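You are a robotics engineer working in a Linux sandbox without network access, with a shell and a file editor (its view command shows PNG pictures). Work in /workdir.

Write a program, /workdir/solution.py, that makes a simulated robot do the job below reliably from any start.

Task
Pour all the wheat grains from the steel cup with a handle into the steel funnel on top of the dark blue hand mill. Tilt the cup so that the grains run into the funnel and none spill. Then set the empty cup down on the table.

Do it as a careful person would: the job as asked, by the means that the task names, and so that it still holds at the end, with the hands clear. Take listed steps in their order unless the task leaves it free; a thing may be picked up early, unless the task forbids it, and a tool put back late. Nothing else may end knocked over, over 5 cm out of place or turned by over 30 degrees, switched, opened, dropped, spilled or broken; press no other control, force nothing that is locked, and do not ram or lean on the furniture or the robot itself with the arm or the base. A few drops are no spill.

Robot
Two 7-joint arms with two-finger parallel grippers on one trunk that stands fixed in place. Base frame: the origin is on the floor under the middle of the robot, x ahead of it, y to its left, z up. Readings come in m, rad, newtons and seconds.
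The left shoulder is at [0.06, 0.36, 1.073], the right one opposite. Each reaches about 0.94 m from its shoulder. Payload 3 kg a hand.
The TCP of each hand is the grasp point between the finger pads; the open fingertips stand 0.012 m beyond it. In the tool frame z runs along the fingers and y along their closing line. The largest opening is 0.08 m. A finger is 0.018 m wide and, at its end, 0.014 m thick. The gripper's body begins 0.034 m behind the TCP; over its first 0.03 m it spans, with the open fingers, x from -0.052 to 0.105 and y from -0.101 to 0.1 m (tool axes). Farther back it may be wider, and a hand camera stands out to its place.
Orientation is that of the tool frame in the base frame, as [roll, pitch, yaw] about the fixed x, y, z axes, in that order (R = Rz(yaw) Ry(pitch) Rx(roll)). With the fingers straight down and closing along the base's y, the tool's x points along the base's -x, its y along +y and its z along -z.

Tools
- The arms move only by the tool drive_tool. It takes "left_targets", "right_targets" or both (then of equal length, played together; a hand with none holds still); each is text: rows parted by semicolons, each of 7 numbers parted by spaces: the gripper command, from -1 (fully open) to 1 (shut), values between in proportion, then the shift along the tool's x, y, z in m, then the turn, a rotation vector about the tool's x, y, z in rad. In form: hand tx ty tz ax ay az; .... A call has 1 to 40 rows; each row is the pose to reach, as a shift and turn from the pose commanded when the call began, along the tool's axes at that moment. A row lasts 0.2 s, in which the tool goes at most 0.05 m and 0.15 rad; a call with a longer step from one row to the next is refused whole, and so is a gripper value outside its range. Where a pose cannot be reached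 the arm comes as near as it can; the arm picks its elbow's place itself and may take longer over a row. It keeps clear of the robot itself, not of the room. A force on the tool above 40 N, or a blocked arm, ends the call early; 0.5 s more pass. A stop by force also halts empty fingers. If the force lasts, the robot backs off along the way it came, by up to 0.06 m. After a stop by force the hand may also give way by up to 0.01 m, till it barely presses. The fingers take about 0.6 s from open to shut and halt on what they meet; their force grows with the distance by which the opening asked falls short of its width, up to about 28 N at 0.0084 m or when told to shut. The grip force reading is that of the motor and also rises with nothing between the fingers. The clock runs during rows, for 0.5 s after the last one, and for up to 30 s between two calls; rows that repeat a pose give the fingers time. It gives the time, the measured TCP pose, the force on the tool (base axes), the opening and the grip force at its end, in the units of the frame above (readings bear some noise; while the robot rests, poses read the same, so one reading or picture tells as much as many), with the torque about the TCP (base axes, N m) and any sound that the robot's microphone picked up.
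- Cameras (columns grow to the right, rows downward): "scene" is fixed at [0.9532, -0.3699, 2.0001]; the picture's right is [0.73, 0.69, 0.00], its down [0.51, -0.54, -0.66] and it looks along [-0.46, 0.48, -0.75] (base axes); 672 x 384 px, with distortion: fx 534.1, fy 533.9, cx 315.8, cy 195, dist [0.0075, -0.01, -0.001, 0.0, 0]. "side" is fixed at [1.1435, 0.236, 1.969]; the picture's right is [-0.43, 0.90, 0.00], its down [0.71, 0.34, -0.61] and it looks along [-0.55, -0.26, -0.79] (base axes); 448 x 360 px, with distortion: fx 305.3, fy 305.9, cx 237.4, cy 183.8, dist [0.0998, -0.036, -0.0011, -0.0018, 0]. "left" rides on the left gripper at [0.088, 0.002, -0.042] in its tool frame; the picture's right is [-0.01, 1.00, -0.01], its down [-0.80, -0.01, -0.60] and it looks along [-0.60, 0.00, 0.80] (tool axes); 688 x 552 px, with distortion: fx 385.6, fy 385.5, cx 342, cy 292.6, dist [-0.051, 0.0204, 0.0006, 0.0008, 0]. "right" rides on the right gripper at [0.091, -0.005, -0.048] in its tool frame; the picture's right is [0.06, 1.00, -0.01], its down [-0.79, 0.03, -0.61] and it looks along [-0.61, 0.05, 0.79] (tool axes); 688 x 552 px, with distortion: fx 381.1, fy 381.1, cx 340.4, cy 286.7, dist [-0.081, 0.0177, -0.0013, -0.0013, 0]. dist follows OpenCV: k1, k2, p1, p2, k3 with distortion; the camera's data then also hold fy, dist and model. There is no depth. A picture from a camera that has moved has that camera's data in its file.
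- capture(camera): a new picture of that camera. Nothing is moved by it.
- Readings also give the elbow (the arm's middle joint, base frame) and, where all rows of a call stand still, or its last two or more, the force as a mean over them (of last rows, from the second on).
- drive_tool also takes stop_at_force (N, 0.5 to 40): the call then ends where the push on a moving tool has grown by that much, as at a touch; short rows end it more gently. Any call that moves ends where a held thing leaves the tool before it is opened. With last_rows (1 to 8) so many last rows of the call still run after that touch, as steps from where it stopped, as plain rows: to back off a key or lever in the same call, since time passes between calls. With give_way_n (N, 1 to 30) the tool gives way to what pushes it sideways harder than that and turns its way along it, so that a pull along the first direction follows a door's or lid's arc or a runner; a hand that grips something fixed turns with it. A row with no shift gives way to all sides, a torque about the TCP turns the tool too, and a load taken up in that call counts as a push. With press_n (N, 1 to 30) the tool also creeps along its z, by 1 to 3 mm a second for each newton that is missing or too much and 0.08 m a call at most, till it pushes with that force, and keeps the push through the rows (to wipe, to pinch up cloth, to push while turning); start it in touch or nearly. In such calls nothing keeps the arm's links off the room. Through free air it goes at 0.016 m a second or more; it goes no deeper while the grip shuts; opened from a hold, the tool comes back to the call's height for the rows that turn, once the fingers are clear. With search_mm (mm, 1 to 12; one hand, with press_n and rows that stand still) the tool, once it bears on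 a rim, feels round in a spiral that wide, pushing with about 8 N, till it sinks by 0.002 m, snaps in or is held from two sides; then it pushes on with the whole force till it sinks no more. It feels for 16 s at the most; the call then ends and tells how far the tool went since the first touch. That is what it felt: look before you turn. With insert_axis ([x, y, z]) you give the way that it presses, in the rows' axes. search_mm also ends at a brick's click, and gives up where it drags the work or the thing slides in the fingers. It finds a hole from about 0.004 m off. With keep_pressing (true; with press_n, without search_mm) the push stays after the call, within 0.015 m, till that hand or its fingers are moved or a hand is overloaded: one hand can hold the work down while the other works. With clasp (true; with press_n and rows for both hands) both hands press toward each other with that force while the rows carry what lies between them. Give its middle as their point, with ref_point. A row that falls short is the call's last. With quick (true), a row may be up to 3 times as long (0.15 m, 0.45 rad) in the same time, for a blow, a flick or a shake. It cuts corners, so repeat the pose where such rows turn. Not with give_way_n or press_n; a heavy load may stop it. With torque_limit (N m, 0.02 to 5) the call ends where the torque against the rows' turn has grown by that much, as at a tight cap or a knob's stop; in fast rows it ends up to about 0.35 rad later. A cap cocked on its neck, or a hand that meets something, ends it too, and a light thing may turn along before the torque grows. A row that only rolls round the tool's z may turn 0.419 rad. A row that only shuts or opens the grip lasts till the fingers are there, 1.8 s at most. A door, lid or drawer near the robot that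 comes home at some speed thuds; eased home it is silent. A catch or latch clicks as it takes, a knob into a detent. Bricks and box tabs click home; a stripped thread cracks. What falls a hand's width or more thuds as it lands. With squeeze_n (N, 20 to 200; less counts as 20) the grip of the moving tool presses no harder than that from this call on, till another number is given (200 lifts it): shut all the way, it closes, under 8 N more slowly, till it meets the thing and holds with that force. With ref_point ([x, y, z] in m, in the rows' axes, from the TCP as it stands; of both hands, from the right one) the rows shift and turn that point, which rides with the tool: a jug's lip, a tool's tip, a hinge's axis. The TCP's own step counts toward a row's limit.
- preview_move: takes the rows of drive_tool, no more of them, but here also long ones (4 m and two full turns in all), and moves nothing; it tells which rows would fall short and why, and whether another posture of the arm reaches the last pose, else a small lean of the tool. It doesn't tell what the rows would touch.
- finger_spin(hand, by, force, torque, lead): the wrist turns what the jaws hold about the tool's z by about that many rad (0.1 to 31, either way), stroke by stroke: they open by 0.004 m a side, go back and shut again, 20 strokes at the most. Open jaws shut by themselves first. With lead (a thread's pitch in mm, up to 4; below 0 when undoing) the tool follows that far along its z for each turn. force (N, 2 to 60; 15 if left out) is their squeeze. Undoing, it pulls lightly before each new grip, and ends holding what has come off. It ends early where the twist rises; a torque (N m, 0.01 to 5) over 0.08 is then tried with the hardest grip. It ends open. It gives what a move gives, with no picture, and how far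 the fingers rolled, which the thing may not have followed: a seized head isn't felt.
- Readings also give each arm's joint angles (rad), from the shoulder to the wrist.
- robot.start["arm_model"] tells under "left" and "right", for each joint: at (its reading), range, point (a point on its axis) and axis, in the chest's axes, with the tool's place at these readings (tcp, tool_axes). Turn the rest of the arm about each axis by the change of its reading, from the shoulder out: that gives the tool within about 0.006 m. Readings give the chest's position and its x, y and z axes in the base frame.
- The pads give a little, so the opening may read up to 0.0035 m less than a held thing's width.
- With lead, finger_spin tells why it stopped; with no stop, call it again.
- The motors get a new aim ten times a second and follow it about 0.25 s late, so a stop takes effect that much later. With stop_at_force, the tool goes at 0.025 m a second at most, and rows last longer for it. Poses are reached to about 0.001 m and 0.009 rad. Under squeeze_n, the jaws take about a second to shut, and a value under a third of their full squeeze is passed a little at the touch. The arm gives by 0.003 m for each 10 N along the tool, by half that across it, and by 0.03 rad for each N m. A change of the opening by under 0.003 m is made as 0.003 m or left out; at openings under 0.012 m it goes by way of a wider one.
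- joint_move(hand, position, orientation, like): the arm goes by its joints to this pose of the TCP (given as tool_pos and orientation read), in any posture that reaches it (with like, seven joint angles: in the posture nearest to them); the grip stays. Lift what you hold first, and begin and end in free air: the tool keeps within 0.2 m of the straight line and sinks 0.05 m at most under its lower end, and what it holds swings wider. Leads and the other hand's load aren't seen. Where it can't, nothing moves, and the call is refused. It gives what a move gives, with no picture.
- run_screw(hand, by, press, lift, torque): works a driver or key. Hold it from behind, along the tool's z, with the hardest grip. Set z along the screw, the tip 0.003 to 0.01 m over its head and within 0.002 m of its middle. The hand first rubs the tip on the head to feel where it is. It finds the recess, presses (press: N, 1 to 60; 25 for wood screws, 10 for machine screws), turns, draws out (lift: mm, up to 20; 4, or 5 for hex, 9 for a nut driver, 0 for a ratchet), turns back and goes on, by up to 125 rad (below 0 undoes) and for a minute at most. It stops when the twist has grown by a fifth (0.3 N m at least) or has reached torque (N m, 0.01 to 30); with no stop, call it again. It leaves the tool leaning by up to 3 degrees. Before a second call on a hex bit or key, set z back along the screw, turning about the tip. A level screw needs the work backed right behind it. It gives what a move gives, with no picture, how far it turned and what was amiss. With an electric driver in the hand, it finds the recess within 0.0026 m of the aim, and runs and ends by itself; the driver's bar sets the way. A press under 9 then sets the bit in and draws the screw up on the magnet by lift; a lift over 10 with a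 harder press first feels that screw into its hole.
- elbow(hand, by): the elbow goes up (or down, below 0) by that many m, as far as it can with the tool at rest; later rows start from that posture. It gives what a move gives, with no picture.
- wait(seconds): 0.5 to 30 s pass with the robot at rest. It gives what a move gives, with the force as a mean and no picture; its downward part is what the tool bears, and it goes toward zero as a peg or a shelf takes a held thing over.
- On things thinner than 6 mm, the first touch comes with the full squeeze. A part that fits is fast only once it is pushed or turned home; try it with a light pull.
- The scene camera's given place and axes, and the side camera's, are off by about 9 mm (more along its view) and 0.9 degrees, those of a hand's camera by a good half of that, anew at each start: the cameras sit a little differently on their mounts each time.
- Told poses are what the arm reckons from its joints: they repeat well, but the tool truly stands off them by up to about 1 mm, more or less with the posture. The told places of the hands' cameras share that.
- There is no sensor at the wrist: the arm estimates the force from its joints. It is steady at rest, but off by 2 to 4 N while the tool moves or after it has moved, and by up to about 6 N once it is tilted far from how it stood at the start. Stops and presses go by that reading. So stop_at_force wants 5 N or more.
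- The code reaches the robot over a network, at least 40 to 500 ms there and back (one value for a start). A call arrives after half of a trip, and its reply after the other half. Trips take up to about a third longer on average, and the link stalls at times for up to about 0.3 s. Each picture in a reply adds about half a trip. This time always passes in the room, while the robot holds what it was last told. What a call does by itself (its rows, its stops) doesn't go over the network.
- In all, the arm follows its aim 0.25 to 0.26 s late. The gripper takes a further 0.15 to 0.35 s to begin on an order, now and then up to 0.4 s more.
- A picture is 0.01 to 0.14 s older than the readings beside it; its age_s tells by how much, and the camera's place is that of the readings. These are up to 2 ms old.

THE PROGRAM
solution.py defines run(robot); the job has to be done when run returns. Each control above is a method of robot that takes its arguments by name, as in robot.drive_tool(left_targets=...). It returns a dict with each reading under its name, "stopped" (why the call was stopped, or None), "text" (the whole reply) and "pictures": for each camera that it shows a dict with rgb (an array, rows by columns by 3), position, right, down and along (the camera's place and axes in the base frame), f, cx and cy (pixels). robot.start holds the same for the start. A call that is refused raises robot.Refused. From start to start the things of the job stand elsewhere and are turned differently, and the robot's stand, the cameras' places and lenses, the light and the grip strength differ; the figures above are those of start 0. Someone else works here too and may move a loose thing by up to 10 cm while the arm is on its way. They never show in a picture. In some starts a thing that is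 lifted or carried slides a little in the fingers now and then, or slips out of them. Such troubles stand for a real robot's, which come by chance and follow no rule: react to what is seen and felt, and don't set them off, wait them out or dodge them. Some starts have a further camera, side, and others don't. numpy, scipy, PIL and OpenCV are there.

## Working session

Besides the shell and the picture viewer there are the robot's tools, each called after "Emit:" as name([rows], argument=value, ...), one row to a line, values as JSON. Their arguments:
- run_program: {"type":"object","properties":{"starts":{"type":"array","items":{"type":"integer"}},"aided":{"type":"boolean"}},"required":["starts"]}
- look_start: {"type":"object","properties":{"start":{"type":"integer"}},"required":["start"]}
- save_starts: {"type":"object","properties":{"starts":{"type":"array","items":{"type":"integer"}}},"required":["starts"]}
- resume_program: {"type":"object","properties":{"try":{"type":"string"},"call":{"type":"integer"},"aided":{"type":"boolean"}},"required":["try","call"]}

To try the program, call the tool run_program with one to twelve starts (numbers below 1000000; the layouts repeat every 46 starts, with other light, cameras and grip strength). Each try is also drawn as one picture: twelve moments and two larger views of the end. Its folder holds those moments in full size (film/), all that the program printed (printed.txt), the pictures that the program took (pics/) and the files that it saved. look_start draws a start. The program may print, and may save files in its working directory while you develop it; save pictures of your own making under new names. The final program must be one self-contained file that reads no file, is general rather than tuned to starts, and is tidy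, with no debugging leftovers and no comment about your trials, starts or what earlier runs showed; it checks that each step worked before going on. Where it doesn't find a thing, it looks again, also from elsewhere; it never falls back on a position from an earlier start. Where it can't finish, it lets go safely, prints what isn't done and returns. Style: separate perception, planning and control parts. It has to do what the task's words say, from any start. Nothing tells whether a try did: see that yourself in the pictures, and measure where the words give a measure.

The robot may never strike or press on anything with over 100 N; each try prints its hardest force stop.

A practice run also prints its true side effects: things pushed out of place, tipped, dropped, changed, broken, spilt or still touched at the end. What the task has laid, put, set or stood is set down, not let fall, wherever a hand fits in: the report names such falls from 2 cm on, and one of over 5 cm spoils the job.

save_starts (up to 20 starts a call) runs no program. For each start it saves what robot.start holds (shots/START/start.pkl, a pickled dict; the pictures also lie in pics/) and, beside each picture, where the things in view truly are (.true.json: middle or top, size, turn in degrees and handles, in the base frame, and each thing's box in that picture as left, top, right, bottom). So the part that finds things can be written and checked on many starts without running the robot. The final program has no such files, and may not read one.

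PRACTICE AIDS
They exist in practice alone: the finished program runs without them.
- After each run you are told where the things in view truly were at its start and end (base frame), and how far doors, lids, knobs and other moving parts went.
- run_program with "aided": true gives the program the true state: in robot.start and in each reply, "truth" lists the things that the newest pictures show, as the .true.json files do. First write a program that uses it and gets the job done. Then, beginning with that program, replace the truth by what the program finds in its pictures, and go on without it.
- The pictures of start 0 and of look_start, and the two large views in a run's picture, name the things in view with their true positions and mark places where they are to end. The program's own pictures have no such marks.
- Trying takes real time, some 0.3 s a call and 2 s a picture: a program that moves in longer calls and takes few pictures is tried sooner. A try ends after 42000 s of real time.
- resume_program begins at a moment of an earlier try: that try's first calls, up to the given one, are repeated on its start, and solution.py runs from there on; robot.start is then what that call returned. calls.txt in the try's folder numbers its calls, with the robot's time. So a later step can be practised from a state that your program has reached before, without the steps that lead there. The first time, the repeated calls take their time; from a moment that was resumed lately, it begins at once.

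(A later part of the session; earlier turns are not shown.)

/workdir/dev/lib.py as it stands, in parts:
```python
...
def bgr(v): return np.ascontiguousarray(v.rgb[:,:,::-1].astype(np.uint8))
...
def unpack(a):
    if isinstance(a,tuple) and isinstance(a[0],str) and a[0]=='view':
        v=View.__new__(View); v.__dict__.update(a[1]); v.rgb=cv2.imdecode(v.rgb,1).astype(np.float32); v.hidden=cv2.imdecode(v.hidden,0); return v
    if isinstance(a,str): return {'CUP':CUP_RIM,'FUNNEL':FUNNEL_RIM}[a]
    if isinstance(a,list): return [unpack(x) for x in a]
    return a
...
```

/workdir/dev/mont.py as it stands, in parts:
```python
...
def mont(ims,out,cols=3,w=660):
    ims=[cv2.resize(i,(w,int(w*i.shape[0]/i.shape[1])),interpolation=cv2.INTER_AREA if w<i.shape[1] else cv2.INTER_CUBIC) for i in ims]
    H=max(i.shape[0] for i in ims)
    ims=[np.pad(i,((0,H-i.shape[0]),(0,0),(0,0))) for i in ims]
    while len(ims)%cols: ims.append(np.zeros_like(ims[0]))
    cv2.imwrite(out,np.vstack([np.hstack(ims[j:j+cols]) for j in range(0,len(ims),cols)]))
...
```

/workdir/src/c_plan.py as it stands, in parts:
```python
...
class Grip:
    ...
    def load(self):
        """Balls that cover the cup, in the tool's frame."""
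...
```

```bash
cd /workdir && cat src/c_plan.py
```

```text
# --------------------------------------------------------------------------------------
# Planning
# --------------------------------------------------------------------------------------

HOVER = 0.19  # the straight approach begins so far behind the grip
STANDOFF = 0.07  # the hand looks at the cup from so far behind the grip
LIFT = 0.11  # the foot of a carried cup clears bowls and the like
BERTH = 0.04  # the hand keeps so far from the mill
POUR_BERTH = 0.016  # and so far while it pours
TILTS = np.array([0, 20, 35, 50, 65, 80, 95, 110, 125]) * DEG
SWING = 90 * DEG  # the cup turns so far about the vertical as it tilts, which spares the wrist
LIP_ANGLE = 135 * DEG  # round the rim, from the fingers to the lip
HAND_BALLS = np.array(  # x, y, z, radius in the tool's frame; the fingers come first
    [[0, 0, -0.012, 0.024]]
    + [[0, y, -0.052, 0.018] for y in np.linspace(-0.085, 0.085, 9)]
    + [[0, y, -0.080, 0.033] for y in np.linspace(-0.072, 0.072, 5)]
    + [[0.09, 0, -0.046, 0.024], [0.068, 0, -0.075, 0.015], [0.048, 0, -0.1, 0.015]]
    + [[-0.035, 0, -0.06, 0.025], [0, 0, -0.13, 0.065]]
    + [[0, 0, z, 0.052] for z in (-0.17, -0.21, -0.25)])


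def funnel_distance(points):
    """Distance of points in the funnel's frame from the funnel, taken as solid."""
    out = np.hypot(points[..., 0], points[..., 1]) - FUNNEL_RADIUS
    height = points[..., 2]
    slope = unit(FUNNEL_NECK - [FUNNEL_RADIUS, 0])
    by_the_rim = (out > 0) & (out * slope[0] + height * slope[1] < 0)
    return np.where(by_the_rim, np.hypot(out, height),
                    np.maximum(height, height * slope[0] - out * slope[1]))


def mill_distance(mill, points):
    local = place(inv(mill), points)
    distance = funnel_distance(local)
    for first, second, radius in MILL_PARTS.values():
        line, offset = np.subtract(second, first), local - first
        share = np.clip(offset @ line / (line @ line), 0, 1)
        distance = np.minimum(distance, norm(offset - share[..., None] * line, axis=-1) - radius)
    return distance


def table_height(mill):
    return mill[2, 3] - MILL_HEIGHT


@dataclass
class Grip:
    """A pinch on the cup's wall. The cup's frame has its x toward the handle."""
    tool: np.ndarray  # the tool's pose in the cup's frame
    side: int  # +1 where the fingers point anticlockwise round the rim, else -1

    @classmethod
    def at(cls, angle, side, pitch):
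        """The pinch at this angle from the handle: fingers pitched down, as deep as the palm allows."""
        depth = 0.034 * np.sin(pitch) - 0.019 * np.cos(pitch) - 0.002
        wall = turn("z", angle) @ shift(CUP_INNER_RADIUS, -0.001 * side, 0) @ turn("y", CUP_TAPER)
        return cls(wall @ shift(0, 0, -depth) @ turn("yz", [-np.pi / 2 - pitch, -side * np.pi / 2]), side)

    def depth(self):
        """How far the middle of the pads lies below the rim."""
        return -self.tool[2, 3]

    def load(self):
        """Balls that cover the cup, in the tool's frame."""
        rim = np.c_[CUP_RADIUS * spokes(10), np.full(10, 0.003)]
        foot = np.c_[CUP_FOOT_RADIUS * spokes(10) - CUP_HEIGHT * UP, np.full(10, 0.002)]
        body = [[0, 0, -0.025, 0.038], [0, 0, -0.05, 0.036]]
        handle = [[radius, 0, height, HANDLE_ROD + 0.003] for radius, height in HANDLE_LINE[1:]]
        balls = np.vstack([rim, foot, body, handle])
        return np.c_[place(inv(self.tool), balls[:, :3]), balls[:, 3]]

    def pouring(self, tilts):
        """Tool poses in the funnel's frame that pour along its x, and the heights of the lip.

        The lip comes in over the funnel well before the grains reach it, and stays as low
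        as cup and hand can go without touching the funnel.
        """
        lip = turn("z", bearing(self.tool[:3, 3]) + self.side * LIP_ANGLE) @ shift(CUP_RADIUS, 0, 0)
        aheads = np.interp(tilts, np.array([0, 35, 50, 65, 80, 125]) * DEG, [0.17, 0.13, 0.07, 0.015, -0.02, -0.014])
        swings = -self.side * np.interp(tilts, [0, 65 * DEG], [SWING, 0])
        poses = np.array([shift(ahead, 0, 0) @ turn("yz", [tilt, swing]) @ inv(lip) @ self.tool
                          for ahead, tilt, swing in zip(aheads, tilts, swings)])
        balls = np.vstack([HAND_BALLS, self.load()])
        levels = np.arange(0.022, 0.16, 0.003)
        centres = place(poses, balls[:, :3])[:, None] + levels[:, None, None] * UP
        clear = (funnel_distance(centres) - balls[:, 3]).min(-1) > POUR_BERTH
        clear[:, -1] = True
        heights = np.maximum(levels[clear.argmax(1)], 0.02 + CUP_HEIGHT * np.cos(tilts))
        poses[:, 2, 3] += heights
        return poses, heights


def grips():
    """The pinches at which the pads lie flat on the wall, each with a cost.

    A pinch holds best when it is deep and the handle's weight doesn't twist it.
    """
    angle_costs = {54: 0.15, 90: 0.04, 126: 0.0, 162: 0.0, 198: 0.04, 234: 0.15, 270: 0.5}
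    pitch_costs = {48: 0.7, 54: 0.45, 62: 0.25, 71: 0.1, 80: 0.0}
    for angle, side, pitch in product(angle_costs, (1, -1), pitch_costs):
        yield Grip.at(-side * angle * DEG, side, pitch * DEG), angle_costs[angle] + pitch_costs[pitch]


class Arm:
    """Kinematics of one arm. Its methods work on whole batches of postures."""

    def __init__(self, start, name):
        model = start["arm_model"][name]
        chest = frame(np.transpose(start["chest axes"]), start["chest position"])
        self.name = name
        self.zero = np.array(model["at"])
        self.low, self.high = np.array(model["range"]).T
        self.low[3] = max(self.low[3], 0.5)  # the elbow is straight here
        self.points = place(chest, model["point"])
        self.axes = unit(np.array(model["axis"]) @ chest[:3, :3].T)
        self.cross = np.array([np.cross(np.eye(3), axis) for axis in self.axes])
        self.tool = chest @ frame(np.transpose(model["tool_axes"]), model["tcp"])
        self.shoulder = self.points[0]
        self.misses = []  # points at which this arm failed to take the cup

    def forward(self, joints):
        """Tool poses, and a point on each joint's axis with that axis."""
        pose = np.tile(np.eye(4), (len(joints), 1, 1))
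        points, axes = [], []
        for point, axis, cross, angle in zip(self.points, self.axes, self.cross, (joints - self.zero).T):
            points.append(pose[:, :3, :3] @ point + pose[:, :3, 3])
            axes.append(pose[:, :3, :3] @ axis)
            angle = angle[:, None, None]
            pose[:, :3, :3] @= np.eye(3) + np.sin(angle) * cross + (1 - np.cos(angle)) * (cross @ cross)
            pose[:, :3, 3] = points[-1] - pose[:, :3, :3] @ point
        return pose @ self.tool, np.stack(points, 1), np.stack(axes, 1)

    def solve(self, goals, joints, steps=6):
        """Postures near the given ones that reach the goals, and by how much they miss."""
        middle, half = (self.low + self.high) / 2, (self.high - self.low) / 2
        for left in range(steps, -1, -1):
            tool, points, axes = self.forward(joints)
            spin = Rotation.from_matrix(goals[:, :3, :3] @ tool[:, :3, :3].transpose(0, 2, 1)).as_rotvec()
            error = np.c_[goals[:, :3, 3] - tool[:, :3, 3], 0.25 * spin][..., None]
            if left == 0:
                return joints, norm(error[..., 0], axis=1)
            rates = np.concatenate([np.cross(axes, tool[:, None, :3, 3] - points), 0.25 * axes], 2)
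            jacobian = rates.transpose(0, 2, 1)
            off = ((joints - middle) / half)[..., None]
            relax = -(0.04 * off + 0.2 * off ** 7) * (left > 2)
            push = np.linalg.solve(jacobian @ rates + 2e-4 * np.eye(6), error - jacobian @ relax)
            step = (rates @ push + relax)[..., 0]
            step /= np.maximum(1, np.abs(step).max(1, keepdims=True) / 0.4)
            joints = np.clip(joints + step, self.low, self.high)

    def slack(self, joints):
        return np.minimum(joints - self.low, self.high - joints).min(-1)

    def postures(self, goals):
        """For each goal, the elbow-up posture that stays farthest from the joints' ends."""
        found = [self.solve(goals, np.tile([0, 0.3, 0, 1.8, 0, 1.0, roll], (len(goals), 1)), 25)
                 for roll in (-2.6, -0.8, 1.0)]
        best = np.argmax([self.slack(joints) - 100 * miss for joints, miss in found], 0)
        return np.array([joints for joints, _ in found])[best, np.arange(len(goals))]

    def room(self, joints, mill, loads=None):
        """The least gap between the mill or the table's clutter and the arm with its load."""
        tool, points, axes = self.forward(joints)
        elbow, wrist = points[:, 3], points[:, 5]
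        links = np.stack([elbow + s * (wrist - elbow) for s in (0, 0.3, 0.55, 0.8, 1)]
                         + [wrist + s * axes[:, 5] for s in (-0.06, 0.06)], 1)
        hand = place(tool, HAND_BALLS[:, :3])
        table = table_height(mill)
        gaps = [mill_distance(mill, links) - 0.085, links[..., 2] - table - 0.11,
                mill_distance(mill, hand) - HAND_BALLS[:, 3], hand[:, 1:, 2] - HAND_BALLS[1:, 3] - table - 0.02]
        if loads is not None:
            gaps.append(mill_distance(mill, place(tool, loads[..., :3])) - loads[..., 3])
        return np.concatenate(gaps, 1).min(1)

    def follow(self, paths, joints, mill, loads=None, berth=BERTH):
        """Try paths of tool poses: the last postures, and each path's ease, from 0 to 1.

        Ease is 1 far from the joints' ends and with the whole berth kept from obstacles.
        It is below 0 for a path that can't be driven.
        """
        paths = np.asarray(paths)
        joints = np.broadcast_to(joints, (len(paths), 7)).copy()
        ease = np.ones(len(paths))
        for goals in paths.transpose(1, 0, 2, 3):
            live = np.flatnonzero(ease > 0)
            if not len(live):
                break
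            joints[live], miss = self.solve(goals[live], joints[live])
            room = self.room(joints[live], mill, None if loads is None else loads[live])
            now = np.minimum((self.slack(joints[live]) - 0.05) / 0.4, (room / berth - 0.35) / 0.65)
            ease[live] = np.where(miss < 0.003, np.minimum(ease[live], now), -1)
        return joints, ease


def carry(start, end, long_way=False, bulge=0.0, count=10):
    """Tool poses that take an upright cup from one pose to another, turning it about the vertical.

    The way bows out to its left by bulge, and keeps high for as long as it can.
    """
    spin = bearing((end[:3, :3] @ start[:3, :3].T)[:, 0])
    spin -= long_way * np.copysign(2 * np.pi, spin)
    way = end[:3, 3] - start[:3, 3]
    aside = np.cross(UP, way) / max(norm(way[:2]), 1e-6)
    poses = between(start, frame(turn("z", -spin)[:3, :3] @ end[:3, :3], end[:3, 3]), count)
    for pose, share in zip(poses, np.arange(1, count + 1) / count):
        pose[:3, :3] = turn("z", spin * share)[:3, :3] @ pose[:3, :3]
        pose[:3, 3] += (4 * bulge * aside + abs(way[2]) * UP) * share * (1 - share)
    return poses


@dataclass
class Pick:
    """One way to take the cup, and what is then done with it."""
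    arm: Arm
    grip: Grip
    cost: float
    ease: float
    ready: np.ndarray  # posture where the approach begins
    lifted: np.ndarray  # posture after the lift
    way: np.ndarray = None  # tool poses that carry the cup on from there
    funnel: np.ndarray = None  # the funnel's frame turned along the pour, if the cup is poured
    spot: np.ndarray = None  # where the cup is stood, if it is only moved

    def worth(self):
        return self.ease - self.cost


def best_of(options):
    return max((pick for pick in options if pick and pick.ease > 0), key=Pick.worth, default=None)


def pick_path(cup, grip):
    """Approach, grip and lift."""
    hold = cup @ grip.tool
    return ([hold @ shift(0, 0, -back) for back in (HOVER, STANDOFF, 0)]
            + between(hold, shift(0, 0, LIFT) @ hold, 2))


def picks(arm, cup, mill):
    """The ways in which this arm can take and lift the cup, best first."""
    options, costs = zip(*grips())
    paths = np.array([pick_path(cup, grip) for grip in options])
    costs = np.add(costs, sum(0.4 * (norm(paths[:, 2, :3, 3] - miss, axis=1) < 0.03) for miss in arm.misses))
    ready = arm.postures(paths[:, 0])
    lifted, ease = arm.follow(paths, ready, mill)
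    found = [Pick(arm, options[i], costs[i], ease[i], ready[i], lifted[i]) for i in np.flatnonzero(ease > 0)]
    return sorted(found, key=Pick.worth, reverse=True)


def carried_on(options, sequels, mill, berth):
    """One arm's picks, each with the best way to where its sequel of tool poses begins."""
    if not options:
        return []
    arm, styles = options[0].arm, {(False, 0.0): 0.0, (True, 0.0): 0.1, (False, 0.1): 0.1, (False, -0.1): 0.1}
    lifted = np.array([pick.lifted for pick in options])
    ways = np.array([carry(start, sequel[0], *style)
                     for start, sequel in zip(arm.forward(lifted)[0], sequels) for style in styles])
    loads = np.repeat([pick.grip.load() for pick in options], len(styles), 0)
    joints, ease = arm.follow(ways, np.repeat(lifted, len(styles), 0), mill, loads, berth=0.025)
    best = (ease.reshape(-1, len(styles)) - list(styles.values())).argmax(1) + len(styles) * np.arange(len(options))
    ease = np.minimum(ease[best], arm.follow(sequels, joints[best], mill, berth=berth)[1])
    effort = 0.03 * norm(joints[best] - lifted, axis=1)
    return [replace(pick, way=ways[best[i]], ease=min(pick.ease, ease[i]), cost=pick.cost + effort[i])
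            for i, pick in enumerate(options)]


def pours(options, mill):
    """One arm's picks, each carried on to the few pours that come easiest to its grip."""
    if not options:
        return []
    arm = options[0].arm
    frames = np.array([mill @ turn("z", heading) for heading in np.arange(0, 360, 12) * DEG])
    paths = np.array([frames[:, None] @ pick.grip.pouring(TILTS)[0] for pick in options])
    flat = np.concatenate(paths)
    ease = arm.follow(flat, arm.postures(flat[:, 0]), mill, berth=POUR_BERTH)[1].reshape(len(options), -1)
    amid = ease + 0.1 * ndimage.gaussian_filter1d(ease.clip(0), 1.5, mode="wrap")
    chosen = [(i, j, rank) for i in range(len(options))
              for rank, j in enumerate(np.argsort(-amid[i])[:4]) if ease[i, j] > 0]
    return carried_on([replace(options[i], funnel=frames[j], cost=options[i].cost + 0.02 * rank)
                       for i, j, rank in chosen], [paths[i, j] for i, j, _ in chosen], mill, POUR_BERTH)


def moves(options, spots, mill):
    """For each spot that can be reached, the best of one arm's picks that stands the cup there."""
    pairs = [replace(pick, spot=spot) for spot in spots for pick in options]
    pairs = carried_on(pairs, [pick_path(pick.spot, pick.grip)[::-1] for pick in pairs], mill, BERTH)
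    return list(filter(None, (best_of(pick for pick in pairs if pick.spot is spot) for spot in spots)))


def plan_pour(arm, cup, mill):
    """The best pick that leads straight on to a pour from a low lip, or None."""
    options = []
    for pick in picks(arm, cup, mill):
        drop = pick.grip.pouring(TILTS[-4:-1])[1].max()
        if drop < 0.055:
            options.append(replace(pick, cost=pick.cost + 20 * max(0, drop - 0.044)))
    return best_of(pours(sorted(options, key=Pick.worth, reverse=True)[:30], mill))


def free_spots(arms, cup, mill, table):
    """Lists of poses for the cup, one for each bare spot that the arms are likely to reach."""
    points, margins = table
    reach = np.max([norm(points[:, :2] - arm.shoulder[:2], axis=1) for arm in arms], 0)
    crowding = (0.18 - mill_distance(mill, points + CUP_HEIGHT * UP)).clip(0)
    merit = margins.clip(0, 0.085) - 0.5 * (reach - 0.7).clip(0) - 0.6 * crowding
    beyond_mill = place(inv(mill), points)[:, 1] * (inv(mill) @ cup)[1, 3] < 0
    usable = (margins > CUP_RADIUS + 0.015) & ~beyond_mill
    while usable.any():
        spot = points[usable][merit[usable].argmax()]
        usable &= norm(points - spot, axis=1) > 0.06
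        poses = [shift(*spot + CUP_HEIGHT * UP) @ turn("z", yaw) for yaw in np.arange(12) * 150 * DEG]
        tips = [place(pose, [HANDLE_LINE[:, 0].max(), 0, -CUP_HEIGHT]) for pose in poses]
        yield [pose for pose, tip in zip(poses, tips) if margins[norm(points - tip, axis=1).argmin()] > 0.015]


def plan_relay(arms, pourer, cup, mill, table):
    """The best pick that stands the cup where the pourer easily pours it from, or None."""
    options = max((picks(arm, cup, mill)[:24] for arm in arms), key=lambda found: sum(pick.ease for pick in found))
    found = []
    for spots in islice(free_spots(arms, cup, mill, table), 5):
        for move in sorted(moves(options, spots, mill), key=lambda move: -round(move.worth(), 1)):
            pour = plan_pour(pourer, move.spot, mill)
            if pour:
                found.append(replace(move, cost=move.cost / 2 + 1 - pour.worth()))
                if pour.worth() > 0.85 and move.ease > 0.8 * options[0].ease:
                    return found[-1]
    return best_of(found)


def plan(arms, pourer, cup, mill, table, relay_cost):
    """Pour from where the cup stands, unless moving it first makes things that much easier."""
    pour = plan_pour(pourer, cup, mill)
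    if pour and pour.worth() > 0.9 - relay_cost:
        return pour
    relay = plan_relay(arms, pourer, cup, mill, table)
    return best_of([pour, relay and replace(relay, cost=relay.cost + relay_cost)])


def rest_posture(arm, glance=0.0):
    """High up before the shoulder, out of the other arm's way, with the table in view."""
    outward = np.sign(arm.shoulder[1])
    pose = shift(*arm.shoulder + [0.26, 0.09 * outward, 0.38]) @ turn("yz", [np.pi, (glance - 35 * DEG) * outward])
    return arm.solve(pose[None], arm.zero[None], 30)[0][0]


def viewpoints(arm, joints, mount, target, distance, mill):
    """Postures from which the hand's camera sees a point from above, each from another side."""
    sight = place(mount, [0, 0, distance])[0]
    poses = np.array([shift(*target) @ turn("yz", [-np.pi / 2 - pitch, heading]) @ shift(*-sight)
                      for pitch in np.array([20, 35, 53, 71, 86]) * DEG for heading in np.arange(0, 360, 20) * DEG])
    postures, ease = arm.follow(poses[:, None], arm.postures(poses), mill, berth=0.08)
    eyes = (poses @ mount)[:, :3, 3]
    sightlines = target + np.linspace(0.3, 1, 8)[:, None] * (eyes - target)[:, None]
    usable = (ease > 0.2) & (mill_distance(mill, sightlines).min(1) > 0.04)
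    merit = ease + 2 * unit(eyes - target)[:, 2] - 0.1 * norm(postures - joints, axis=1)
    while usable.any():
        best = np.where(usable, merit, -np.inf).argmax()
        usable &= norm(eyes - eyes[best], axis=1) > 0.06
        yield postures[best]


def routes(arm, start, goal, mill):
    """Ways between two postures that keep clear of mill and table, shortest first."""
    count = 400
    detours = np.linspace(0, 0.7, count)[:, None] * np.random.default_rng(0).normal(size=(count, 7))
    vias = np.clip((start + goal) / 2 + detours, arm.low + 0.1, arm.high - 0.1)
    ways = np.concatenate([np.linspace(start, vias, 10, False, axis=1), np.linspace(vias, goal, 11, axis=1)], 1)
    room = arm.room(ways.reshape(-1, 7), mill).reshape(count, -1)
    height = arm.forward(ways.reshape(-1, 7))[0][:, 2, 3].reshape(count, -1) - table_height(mill)
    clear = ((room.min(1) > min(0.07, 0.8 * room[0, 0], 0.8 * room[0, -1]) - 0.002)
             & (height.min(1) > min(0.27, height[0, 0], height[0, -1]) - 0.02))
    for i in np.flatnonzero(clear):
        length = np.abs(np.diff(ways[i], axis=0)).sum(0).max()
        stride = 20 if i == 0 and length < 1 else 10 if length < 2 else 5
        yield ways[i, stride::stride]
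```

```bash
cd /workdir && cat src/d_control.py && cat dev/hooks.py && cat dev/lib.py && cat dev/x_drop.py && cat dev/build.sh dev/ed.py
```

```text
# --------------------------------------------------------------------------------------
# Control
# --------------------------------------------------------------------------------------

ROW_TIME = 0.2
MOST_ROWS = 40
WIDEST_GAP = 0.08
APPROACH_GAP = 0.036
ROUNDS = 14
MOST_POURS = 3


class Hand:
    """Moves one arm and its jaws, and keeps their latest readings."""

    def __init__(self, robot, name):
        self.robot, self.name = robot, name
        self.arm = Arm(robot.start, name)
        self.camera = HandCamera(robot.start, name)
        self.note(robot.start)
        self.aim, self.opening = self.pose, self.gap

    def note(self, reading):
        self.pose = tool_pose(reading, self.name)
        self.joints = np.array(reading[f"{self.name}_joint angles"])
        self.gap = reading[f"{self.name}_finger_gap"]
        self.stopped = reading["stopped"]

    def look(self):
        picture = self.robot.capture(camera=self.name)["pictures"][self.name]
        return self.camera.view(picture, None if self.pinches() else self.gap)

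    def pause(self, seconds):
        self.note(self.robot.wait(seconds=seconds))

    def pinches(self):
        return self.opening == 0 and self.gap > 0.001

    def drive(self, poses, speed=0.12, spin=0.5, **guard):
        """Drive straight from pose to pose, and tell whether the last one was reached."""
        steps = [self.aim]
        for pose in poses:
            distance, angle = apart(steps[-1], pose)
            steps += between(steps[-1], pose, int(max(distance / speed, angle / spin) / ROW_TIME) + 1)
        for first in range(1, len(steps), MOST_ROWS):
            batch = np.array(steps[first:first + MOST_ROWS])
            local = inv(self.aim) @ batch
            rows = np.c_[np.full(len(batch), np.clip(1 - 2 * self.opening / WIDEST_GAP, -1, 1)),
                         local[:, :3, 3], Rotation.from_matrix(local[:, :3, :3]).as_rotvec()]
            text = "; ".join(" ".join(f"{value:.5f}" for value in row) for row in rows)
            self.note(self.robot.drive_tool(**{f"{self.name}_targets": text}, **guard))
            distance, angle = apart(self.pose, batch[-1])
            if self.stopped or distance > 0.008 or angle > 0.06:
                self.aim = self.pose
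                return False
            self.aim = batch[-1]
        return True

    def move(self, poses, **pace):
        if not self.drive(poses, **pace):
            raise Trouble(f"the {self.name} hand did not get through ({self.stopped or 'out of reach'})")

    def set_jaws(self, opening):
        self.opening = opening
        self.drive([self.aim] * 3)

    def travel(self, posture, mill):
        """Go through free air to a posture."""
        if np.abs(posture - self.joints).max() < 0.05:
            return
        for refusals in range(4):
            route = next(islice(routes(self.arm, self.joints, posture, mill), 10 * refusals, None), None)
            if route is not None and all(self.swing(step) for step in route):
                return
        raise Trouble(f"the {self.name} arm found no free way")

    def swing(self, posture):
        pose = self.arm.forward(posture[None])[0][0]
        axes = Rotation.from_matrix(pose[:3, :3])
        try:
            self.note(self.robot.joint_move(hand=self.name, position=pose[:3, 3].tolist(),
                                            orientation=axes.as_euler("xyz").tolist(), like=posture.tolist()))
        except self.robot.Refused:
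            return False
        self.aim = self.pose if self.stopped else frame(axes.as_matrix(), pose[:3, 3])
        return not self.stopped


class Hold:
    """The cup in a hand, from the grip to the release."""

    def __init__(self, hand, pick, cup, mill, regrips):
        self.hand, self.pick, self.home, self.mill, self.regrips = hand, pick, cup, mill, regrips
        self.grip = pick.grip
        self.trail = []  # the way that the cup has come from above its home

    def cup(self):
        return self.hand.pose @ inv(self.grip.tool)

    def options(self):
        return [replace(self.pick, grip=self.grip, lifted=self.hand.joints, ease=1.0)]

    def take(self):
        """Close in on the cup, looking on the way, and pinch its wall."""
        hand = self.hand
        for stage in range(2):
            hand.move([pick_path(self.home, self.grip)[stage]], speed=0.08)
            middle = CUP_RIM.find(hand.look(), self.home[:3, 3], 0.03)
            if middle is None or norm(middle - self.home[:3, 3]) > 0.012:
                raise Trouble("the cup is no longer where it was seen")
            self.home = frame(self.home[:3, :3], middle)
        hand.move(pick_path(self.home, self.grip)[1:3], stop_at_force=7)
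        hand.set_jaws(0)
        if not hand.pinches() or hand.gap > 1.5 * HANDLE_ROD:
            raise Trouble("the fingers did not close on the cup's wall")

    def check(self):
        """Make sure that the cup is held, and see how it now sits. Tells whether it was seen."""
        if not self.hand.pinches():
            raise Trouble("the cup has slipped out of the fingers")
        held = cup_in_hand(self.hand.look(), self.hand.pose, inv(self.grip.tool))
        if held is not None:
            self.grip = replace(self.grip, tool=inv(held))
        return held is not None

    def check_firm(self):
        """Make sure that the cup sits deep in the fingers. Each new grip is judged more mildly."""
        if not self.check() and self.regrips < 2:
            raise LooseGrip("the cup is not seen where the fingers should hold it")
        if self.pick.grip.depth() - self.grip.depth() > 0.006 + 0.002 * self.regrips:
            raise LooseGrip("the cup has slid toward the fingertips")

    def lift(self):
        rise = table_height(self.mill) + CUP_HEIGHT + LIFT - self.cup()[2, 3]
        if rise > 0.02:
            self.hand.move([shift(0, 0, rise) @ self.hand.aim], speed=0.06)

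    def carry(self, way):
        self.trail += [self.hand.aim, *way]
        return self.hand.drive(way)

    def pour(self):
        """Bring the cup over the funnel, tilt it stage by stage, and right it again."""
        pour = best_of(pours(self.options(), self.mill))
        if pour is None or not self.carry(pour.way):
            raise Trouble("the cup could not be brought over the funnel")
        try:
            for stage in (TILTS[:3], TILTS[3:5]):
                self.check_firm()
                self.tilt(pour.funnel, stage, 0.35)
            for stage in (TILTS[5:7], TILTS[7:]):
                self.check()
                self.tilt(pour.funnel, stage, 0.12)
            self.hand.pause(2)
            self.check()
        finally:
            self.tilt(pour.funnel, TILTS[TILTS < max(tilt_of(self.cup()) - 5 * DEG, DEG)][::-1], 0.4)

    def tilt(self, funnel, tilts, spin):
        self.hand.move(funnel @ self.grip.pouring(tilts)[0], speed=0.055, spin=spin)

    def lower(self, spot):
        """Lower the cup upright onto a spot, and tell whether it came to bear on the table."""
        for height, speed in ((0.03, 0.025), (-0.012, 0.012)):
            self.check()
            if not self.hand.drive([shift(0, 0, height) @ spot @ self.grip.tool], speed=speed, stop_at_force=6):
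                break
        self.check()
        return self.cup()[2, 3] < spot[2, 3] + 0.01

    def set_down(self, choices):
        """Stand the cup on one of the first list of spots that will do, else back the way it came."""
        for spots in choices:
            if self.cup()[2, 3] < self.home[2, 3] + 0.005:
                return
            self.lift()
            self.check()
            move = best_of(moves(self.options(), spots, self.mill))
            if move and self.carry(move.way) and self.lower(move.spot):
                return
        self.lift()
        if self.trail:
            nearest = np.argmin([apart(pose, self.hand.pose)[0] for pose in self.trail])
            self.hand.move(self.trail[nearest::-1])
        if not self.lower(self.home):
            raise Trouble("no place was found to stand the cup")

    def release(self, choices):
        """Set the cup down if it is held, then open and back away along the fingers."""
        hand = self.hand
        try:
            if hand.pinches():
                self.set_down(choices)
        except Trouble:
            if hand.pinches():
                raise
        hand.set_jaws(APPROACH_GAP)
        start = hand.aim
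        if start[2, 3] < self.home[2, 3] + LIFT:
            hand.drive([start @ shift(0, 0, -0.05)], speed=0.04)
            hand.drive([start @ shift(0, 0, -HOVER)])


class Job:
    def __init__(self, robot):
        self.robot = robot
        self.hands = [Hand(robot, name) for name in HANDS]
        self.mill = self.pourer = self.table = None
        self.pours = self.relays = self.regrips = 0

    def do(self):
        self.find_mill()
        for _ in range(ROUNDS):
            cup, view = self.find_cup()
            if self.pours and not holds_grain(view, cup, CUP_INNER_RADIUS):
                return self.check_funnel()
            if self.pours == MOST_POURS:
                raise Trouble("some grains stay in the cup")
            try:
                self.handle(cup)
            except Trouble as trouble:
                if any(hand.pinches() for hand in self.hands):
                    raise
                self.regrips += isinstance(trouble, LooseGrip)
                print(f"Looking again, because {trouble}.")
        raise Trouble("the cup was not seen empty")

    def rest(self, but=None, glance=0.0):
        for hand in self.hands:
            if hand is not but and not hand.pinches():
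                hand.travel(rest_posture(hand.arm, glance), self.mill)

    def overviews(self):
        """Pictures from the resting hands, turned another way each time, and from the fixed cameras."""
        for glance in np.array([0, 25, -25]) * DEG:
            self.rest(glance=glance)
            fixed = [View(self.robot.capture(camera=name)["pictures"][name])
                     for name in self.robot.start["pictures"] if glance and name not in HANDS]
            yield [hand.look() for hand in self.hands] + fixed

    def close_looks(self, hand, target, distance):
        """Pictures of a point from above, each from another side."""
        self.rest(but=hand)
        for posture in islice(viewpoints(hand.arm, hand.joints, hand.camera.mount, target, distance, self.mill), 3):
            hand.travel(posture, self.mill)
            yield hand.look()

    def find_mill(self):
        pictures = self.robot.start["pictures"]
        first = ([hand.camera.view(pictures[hand.name], hand.gap) for hand in self.hands]
                 + [View(picture) for name, picture in pictures.items() if name not in HANDS])
        for views in chain([first], self.overviews()):
            guess = locate_mill(views)
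            if guess is None:
                continue
            self.mill = mill_pose(views[:2], guess)
            self.pourer = min(self.hands, key=lambda hand: norm(hand.arm.shoulder - guess))
            for view in self.close_looks(self.pourer, guess, 0.28):
                top = FUNNEL_RIM.find(view, guess, 0.08)
                if top is not None:
                    self.mill = mill_pose(views[:2], top)
                    return
        raise Trouble("the mill's funnel was not found")

    def find_cup(self):
        """The standing cup's pose, and a close picture of it."""
        for views in self.overviews():
            self.table = bare_table(views[1 - self.hands.index(self.pourer)], self.mill)
            for guess in locate_cups(views, table_height(self.mill)):
                hand = min(self.hands, key=lambda hand: norm(hand.arm.shoulder - guess))
                for view in self.close_looks(hand, guess, 0.25):
                    middle = CUP_RIM.find(view, guess, 0.12)
                    cup = None if middle is None else cup_pose(view, middle)
                    if cup is not None:
                        return cup, view
        raise Trouble("the cup was not found standing on the table")

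    def handle(self, cup):
        """Take the cup once: to pour it, or to stand it where it can be poured from."""
        arms = [hand.arm for hand in self.hands]
        pick = plan(arms, self.pourer.arm, cup, self.mill, self.table, 0.2 + 0.4 * self.relays)
        if pick is None:
            raise Trouble("neither hand can get at the cup")
        hand = self.hands[arms.index(pick.arm)]
        self.rest(but=hand)
        hand.set_jaws(APPROACH_GAP)
        hand.arm.misses.append((cup @ pick.grip.tool)[:3, 3])  # a miss, until the cup is in the fingers
        hand.travel(pick.ready, self.mill)
        hold, wanted = Hold(hand, pick, cup, self.mill, self.regrips), []
        try:
            hold.take()
            hand.arm.misses.pop()
            hold.check_firm()
            hold.lift()
            hold.check_firm()
            if pick.spot is None:
                hold.pour()
                self.pours += 1
            else:
                wanted = [[pick.spot]]
                self.relays += 1
        finally:
            others = islice(free_spots([hand.arm], cup, self.mill, self.table), 3)
            hold.release(chain(wanted, [[hold.home]], others))

    def check_funnel(self):
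        views = self.close_looks(self.pourer, self.mill[:3, 3], 0.28)
        if not any(holds_grain(view, self.mill, FUNNEL_RADIUS) for view in views):
            raise Trouble("no grain is to be seen in the funnel")


def run(robot):
    job = Job(robot)
    try:
        job.do()
        print("The wheat is in the funnel and the empty cup stands on the table.")
    except (Trouble, robot.Refused) as trouble:
        print(f"Not done: {trouble}. The cup has {'' if job.pours else 'not '}been poured.")
    try:
        job.rest()
    except Trouble as trouble:
        print(f"The hands are not back at rest: {trouble}.")


# ---- dev hooks
import pickle as _pk, time as _time, functools as _ft, os as _os
_LOG=open('log.txt','w'); _S={'truth':None,'n':0,'t':0}
np.set_printoptions(precision=3,suppress=True,linewidth=200)
def _log(*a): print('%6.1f'%_S['t'],*a,file=_LOG,flush=True)
def _pack(a):
    if isinstance(a,View):
        d=dict(a.__dict__); d['rgb']=cv2.imencode('.png',a.rgb.astype(np.uint8))[1]; d['hidden']=cv2.imencode('.png',a.hidden)[1]; return ('view',d)
    if isinstance(a,Rim): return 'CUP' if a.radius<0.05 else 'FUNNEL'
    if isinstance(a,list): return [_pack(x) for x in a]
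    return a
def _tr(k):
    t=[t for t in _S['truth'] or [] if k in t['name']]; return t[0] if t else None
def _rec(name,f):
    def g(*a):
        r=f(*a); _S['n']+=1; _os.makedirs('rec',exist_ok=True)
        _pk.dump((name,[_pack(x) for x in a],None if name=='bare_table' else r,_S['truth']),open('rec/%03d_%s.pkl'%(_S['n'],name),'wb'))
        c=_tr('wheat'); h=_tr('hopper'); note=''
        if r is None: note='NONE'
        elif name=='find':
            note=str(r)
            if a[0].radius>0.05 and h: note+=' funnel err %s'%((r-[*h['centre'][:2],h['foot_top_z'][1]])*1000).round(1)
            elif a[0].radius<0.05 and c:
                y=c['yaw']*DEG; note+=' cup err %s'%((r-[c['centre'][0]-0.0235*np.cos(y),c['centre'][1]-0.0235*np.sin(y),c['foot_top_z'][1]])*1000).round(1)
        elif name=='cup_pose': note='yaw %.0f true %s'%(bearing(r[:3,0])/DEG,c and c['yaw'])
        elif name=='cup_in_hand': note='tilt %.1f true %s err %s rot %s pos %s'%(tilt_of(a[1]@r)/DEG,c and c['tilt'],c and ((place(a[1]@r,[[0.0235,0,-0.0425]])[0]-c['centre'])*1000).round(),(Rotation.from_matrix(r[:3,:3]@a[2][:3,:3].T).as_rotvec()/DEG).round(1),(inv(r)[:3,3]*1000).round(1))
        elif name=='holds_grain': note=str(r)
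        _log('SEE',_S['n'],name,note); return r
    return g
Rim.find=_rec('find',Rim.find)
for _n in ('cup_pose','cup_in_hand','holds_grain','locate_cups','bare_table'): globals()[_n]=_rec(_n,globals()[_n])
_plan=plan
def plan(*a):
    p=_plan(*a); _S['mill']=a[3]
    _log('PLAN',p and '%s ease %.2f cost %.2f side %d pitch %d ang %d spot %s'%(p.arm.name,p.ease,p.cost,p.grip.side,round(np.arcsin(-p.grip.tool[2,2])/DEG),round(-p.grip.side*bearing(p.grip.tool[:3,3])/DEG)%360,None if p.spot is None else p.spot[:3,3]))
    return p
class _Spy:
    def __init__(s,r): s._r=r; s.start=r.start; s.Refused=r.Refused
    def __getattr__(s,n):
        f=getattr(s._r,n)
        def g(**k):
            try: r=f(**k)
            except s.Refused as e: _log('REFUSED',n,e); raise
            if n=='capture': _S['truth']=r.get('truth'); return r
            _S['t']=r.get('time_s',_S['t'])
            h=k.get('hand') or ('left' if 'left_targets' in k else 'right')
            ex={a:b for a,b in r.items() if not a.startswith(('left_','right_','chest')) and a not in('text','truth','pictures','time_s') and 'allow' not in a and b}
            _log(n[:5],h[0],np.array(r[h+'_tool_pos']),'q',np.round(r[h+'_joint angles'],2),'dq %.2f'%np.abs(np.subtract(k['like'],r[h+'_joint angles'])).max() if 'like' in k else '','room %.3f'%Arm(s.start,h).room(np.array([r[h+'_joint angles']]),_S['mill'])[0] if 'mill' in _S else '','gap',r[h+'_finger_gap'],'F',np.round(r[h+'_contact_force']),ex or '')
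            return r
        return g
_run=run
def run(robot): _run(_Spy(robot))
import sys,json,pickle,glob,time,os
sys.path.insert(0,'/workdir/dev')
from mont import mont
for f in sorted(glob.glob('/workdir/src/[a-d]_*.py')): exec(compile(open(f).read(),f,'exec'))
def cup_true(t):
    y=np.radians(t['yaw']); c=np.array(t['centre'])
    return shift(c[0]-0.0235*np.cos(y),c[1]-0.0235*np.sin(y),t['foot_top_z'][1])@turn('z',y)
def shot(i):
    s=pickle.load(open(f'/workdir/shots/{i}/start.pkl','rb'))
    T={t['name']:t for t in json.load(open(f'/workdir/shots/{i}/pics/000_left.true.json'))['things']}
    h=T["grain mill's hopper"]
    return s,cup_true(T['cup of wheat']),shift(*h['centre'][:2],h['foot_top_z'][1])@turn('z',h['yaw']*DEG)

def start_views(s):
    return {n:(HandCamera(s,n).view(p,0.08) if n in HANDS else View(p)) for n,p in s['pictures'].items()}
def bgr(v): return np.ascontiguousarray(v.rgb[:,:,::-1].astype(np.uint8))
def dots(im,v,P,col,k=1,r=1):
    for u in v.pixels(np.asarray(P).reshape(-1,3)): cv2.circle(im,(int((u[0]+.5)*k),int((u[1]+.5)*k)),r,col,-1)
def loadpic(png):
    c=json.load(open(png[:-4]+'.json')); c['rgb']=cv2.imread(png)[:,:,::-1].copy(); return c
def unpack(a):
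    if isinstance(a,tuple) and isinstance(a[0],str) and a[0]=='view':
        v=View.__new__(View); v.__dict__.update(a[1]); v.rgb=cv2.imdecode(v.rgb,1).astype(np.float32); v.hidden=cv2.imdecode(v.hidden,0); return v
    if isinstance(a,str): return {'CUP':CUP_RIM,'FUNNEL':FUNNEL_RIM}[a]
    if isinstance(a,list): return [unpack(x) for x in a]
    return a
def rec(f):
    n,a,r,t=pickle.load(open(f,'rb')); g=lambda k:next((x for x in t or [] if k in x['name']),None)
    return [unpack(x) for x in a],r,g('wheat'),g('hopper')


class _Dropped(Exception): pass
_pour=Hold.pour
def _pd(self):
    _pour(self)
    move=best_of(moves(self.options(),[self.home],self.mill)); k=np.random.default_rng().integers(5,11)
    self.hand.drive(move.way[:k]); self.hand.opening=0.02; self.hand.drive([self.hand.aim]*3); self.hand.pause(2)
    raise _Dropped
Hold.pour=_pd
def _run(robot):
    job=Job(robot); job.regrips=5
    try: job.do()
    except _Dropped: pass
    views=next(job.overviews())+[View(robot.capture(camera=n)['pictures'][n]) for n in robot.start['pictures'] if n not in HANDS]
    c=None
    for n in ('left','right','scene'):
        c=c or _tr('wheat') or (robot.capture(camera=n) and _tr('wheat'))
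    if c is None or c['centre'][2]<0.8: return print('gone',c)
    g=np.array(c['centre']); hand=min(job.hands,key=lambda h:norm(h.arm.shoulder-g)); close=[]
    for i,p in enumerate(islice(viewpoints(hand.arm,hand.joints,hand.camera.mount,g,0.28,job.mill),16)):
        if i in (0,1,2,4,8,12,15): hand.travel(p,job.mill); close.append(hand.look())
    print(c); _pk.dump((_pack(views),_pack(close),job.mill,c),open('drop.pkl','wb'))
#!/bin/bash
cd /workdir; cat src/[a-d]_*.py > solution.py; [ "$1" = final ] || cat dev/hooks.py >> solution.py; python3 -m py_compile solution.py && wc -l solution.py
def sub(f,a,b):
    s=open(f).read(); assert s.count(a)==1,(f,a,s.count(a)); open(f,'w').write(s.replace(a,b))
def cut(f,a,b,new):
    s=open(f).read(); assert s.count(a)==1,(a,s.count(a)); i=s.index(a); j=s.index(b,i) if b else len(s); open(f,'w').write(s[:i]+new+s[j:])
A,B,C,D=['/workdir/src/'+n+'.py' for n in ('a_head','b_perception','c_plan','d_control')]
```

```bash
cd /workdir && dev/build.sh && cat > dev/v_drop.py <<'E'
from lib import *
import sys
ims=[]
for s in sys.argv[1:]:
    ov,cl,mill,c=pickle.load(open(f'runs/{s}/drop.pkl','rb')); ov,cl=unpack(ov),unpack(cl)
    print(s,c,len(ov),len(cl))
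    ims+=[bgr(v) for v in [ov[0],ov[2],cl[0],cl[-1]]]
mont(ims,4,480)
E
cat dev/mont.py; dev/py dev/v_drop.py 018_start46 018_start49 018_start54
```

```text
1124 solution.py
import sys, cv2, numpy as np
def mont(ims,out,cols=3,w=660):
    ims=[cv2.resize(i,(w,int(w*i.shape[0]/i.shape[1])),interpolation=cv2.INTER_AREA if w<i.shape[1] else cv2.INTER_CUBIC) for i in ims]
    H=max(i.shape[0] for i in ims)
    ims=[np.pad(i,((0,H-i.shape[0]),(0,0),(0,0))) for i in ims]
    while len(ims)%cols: ims.append(np.zeros_like(ims[0]))
    cv2.imwrite(out,np.vstack([np.hstack(ims[j:j+cols]) for j in range(0,len(ims),cols)]))
if __name__=='__main__':
    out,cols,w=sys.argv[1],int(sys.argv[2]),int(sys.argv[3])
    ims=[]
    for f in sys.argv[4:]:
        im=cv2.imread(f); cv2.putText(im,f[-32:],(5,18),0,0.55,(0,255,255),1); ims.append(im)
    mont(ims,out,cols,w)
018_start46 {'name': 'cup of wheat', 'centre': [0.585, 0.272, 0.891], 'size': [0.127, 0.076, 0.085], 'yaw': -27.0, 'tilt': 85, 'foot_top_z': [0.829, 0.954]} 4 7
018_start49 {'name': 'cup of wheat', 'centre': [0.457, 0.069, 0.892], 'size': [0.127, 0.076, 0.085], 'yaw': 149.0, 'tilt': 85, 'foot_top_z': [0.83, 0.955]} 4 7
018_start54 {'name': 'cup of wheat', 'centre': [0.432, 0.36, 0.883], 'size': [0.127, 0.076, 0.085], 'yaw': 163.0, 'tilt': 85, 'foot_top_z': [0.821, 0.946]} 4 7Traceback (most recent call last):
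  File "/workdir/dev/v_drop.py", line 8, in <module>
    mont(ims,4,480)
    ~~~~^^^^^^^^^^^
  File "/workdir/dev/mont.py", line 7, in mont
    cv2.imwrite(out,np.vstack([np.hstack(ims[j:j+cols]) for j in range(0,len(ims),cols)]))
    ~~~~~~~~~~~^^^^^^^^^^^^^^^^^^^^^^^^^^^^^^^^^^^^^^^^^^^^^^^^^^^^^^^^^^^^^^^^^^^^^^^^^^^
cv2.error: OpenCV(4.12.0) :-1: error: (-5:Bad argument) in function 'imwrite'
> Overload resolution failed:
>  - Expected 'filename' to be a str or path-like object
>  - Expected 'filename' to be a str or path-like object
```

```bash
cd /workdir && sed -i "s#mont(ims,4,480)#mont(ims,'viz/m.png',4,480)#" dev/v_drop.py; dev/py dev/v_drop.py 018_start46 018_start49 018_start54
```

```text
018_start46 {'name': 'cup of wheat', 'centre': [0.585, 0.272, 0.891], 'size': [0.127, 0.076, 0.085], 'yaw': -27.0, 'tilt': 85, 'foot_top_z': [0.829, 0.954]} 4 7
018_start49 {'name': 'cup of wheat', 'centre': [0.457, 0.069, 0.892], 'size': [0.127, 0.076, 0.085], 'yaw': 149.0, 'tilt': 85, 'foot_top_z': [0.83, 0.955]} 4 7
018_start54 {'name': 'cup of wheat', 'centre': [0.432, 0.36, 0.883], 'size': [0.127, 0.076, 0.085], 'yaw': 163.0, 'tilt': 85, 'foot_top_z': [0.821, 0.946]} 4 7
```

View /workdir/viz/m.png

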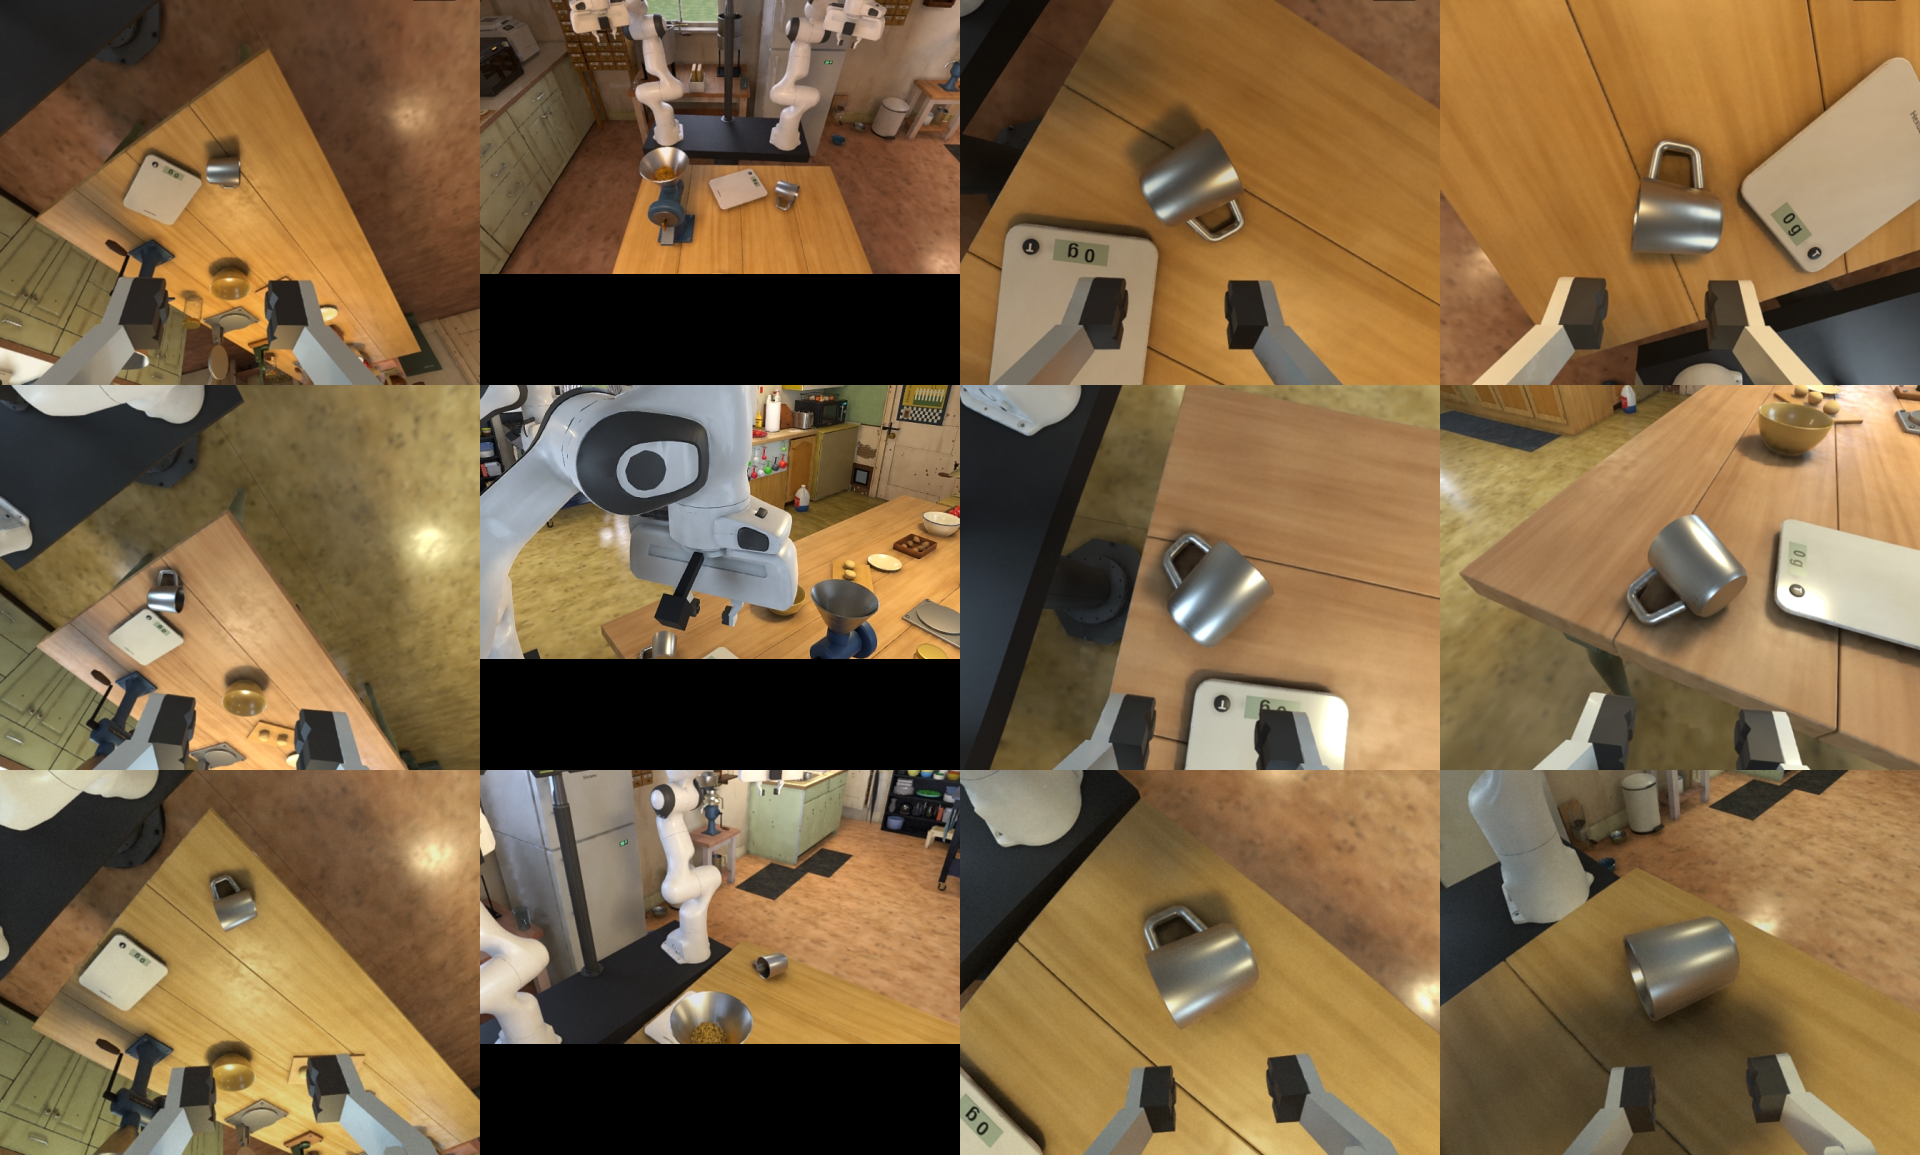

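```bash
cd /workdir && dev/py dev/v_drop.py 018_start55 018_start57 018_start69
```

```text
018_start55 {'name': 'cup of wheat', 'centre': [0.393, 0.22, 0.884], 'size': [0.127, 0.076, 0.085], 'yaw': -138.0, 'tilt': 69, 'foot_top_z': [0.808, 0.959]} 4 7
018_start57 {'name': 'cup of wheat', 'centre': [0.374, 0.104, 0.894], 'size': [0.127, 0.076, 0.085], 'yaw': -158.0, 'tilt': 64, 'foot_top_z': [0.816, 0.972]} 4 7
018_start69 {'name': 'cup of wheat', 'centre': [0.558, 0.029, 0.888], 'size': [0.127, 0.076, 0.085], 'yaw': 1.0, 'tilt': 100, 'foot_top_z': [0.819, 0.958]} 4 6
```

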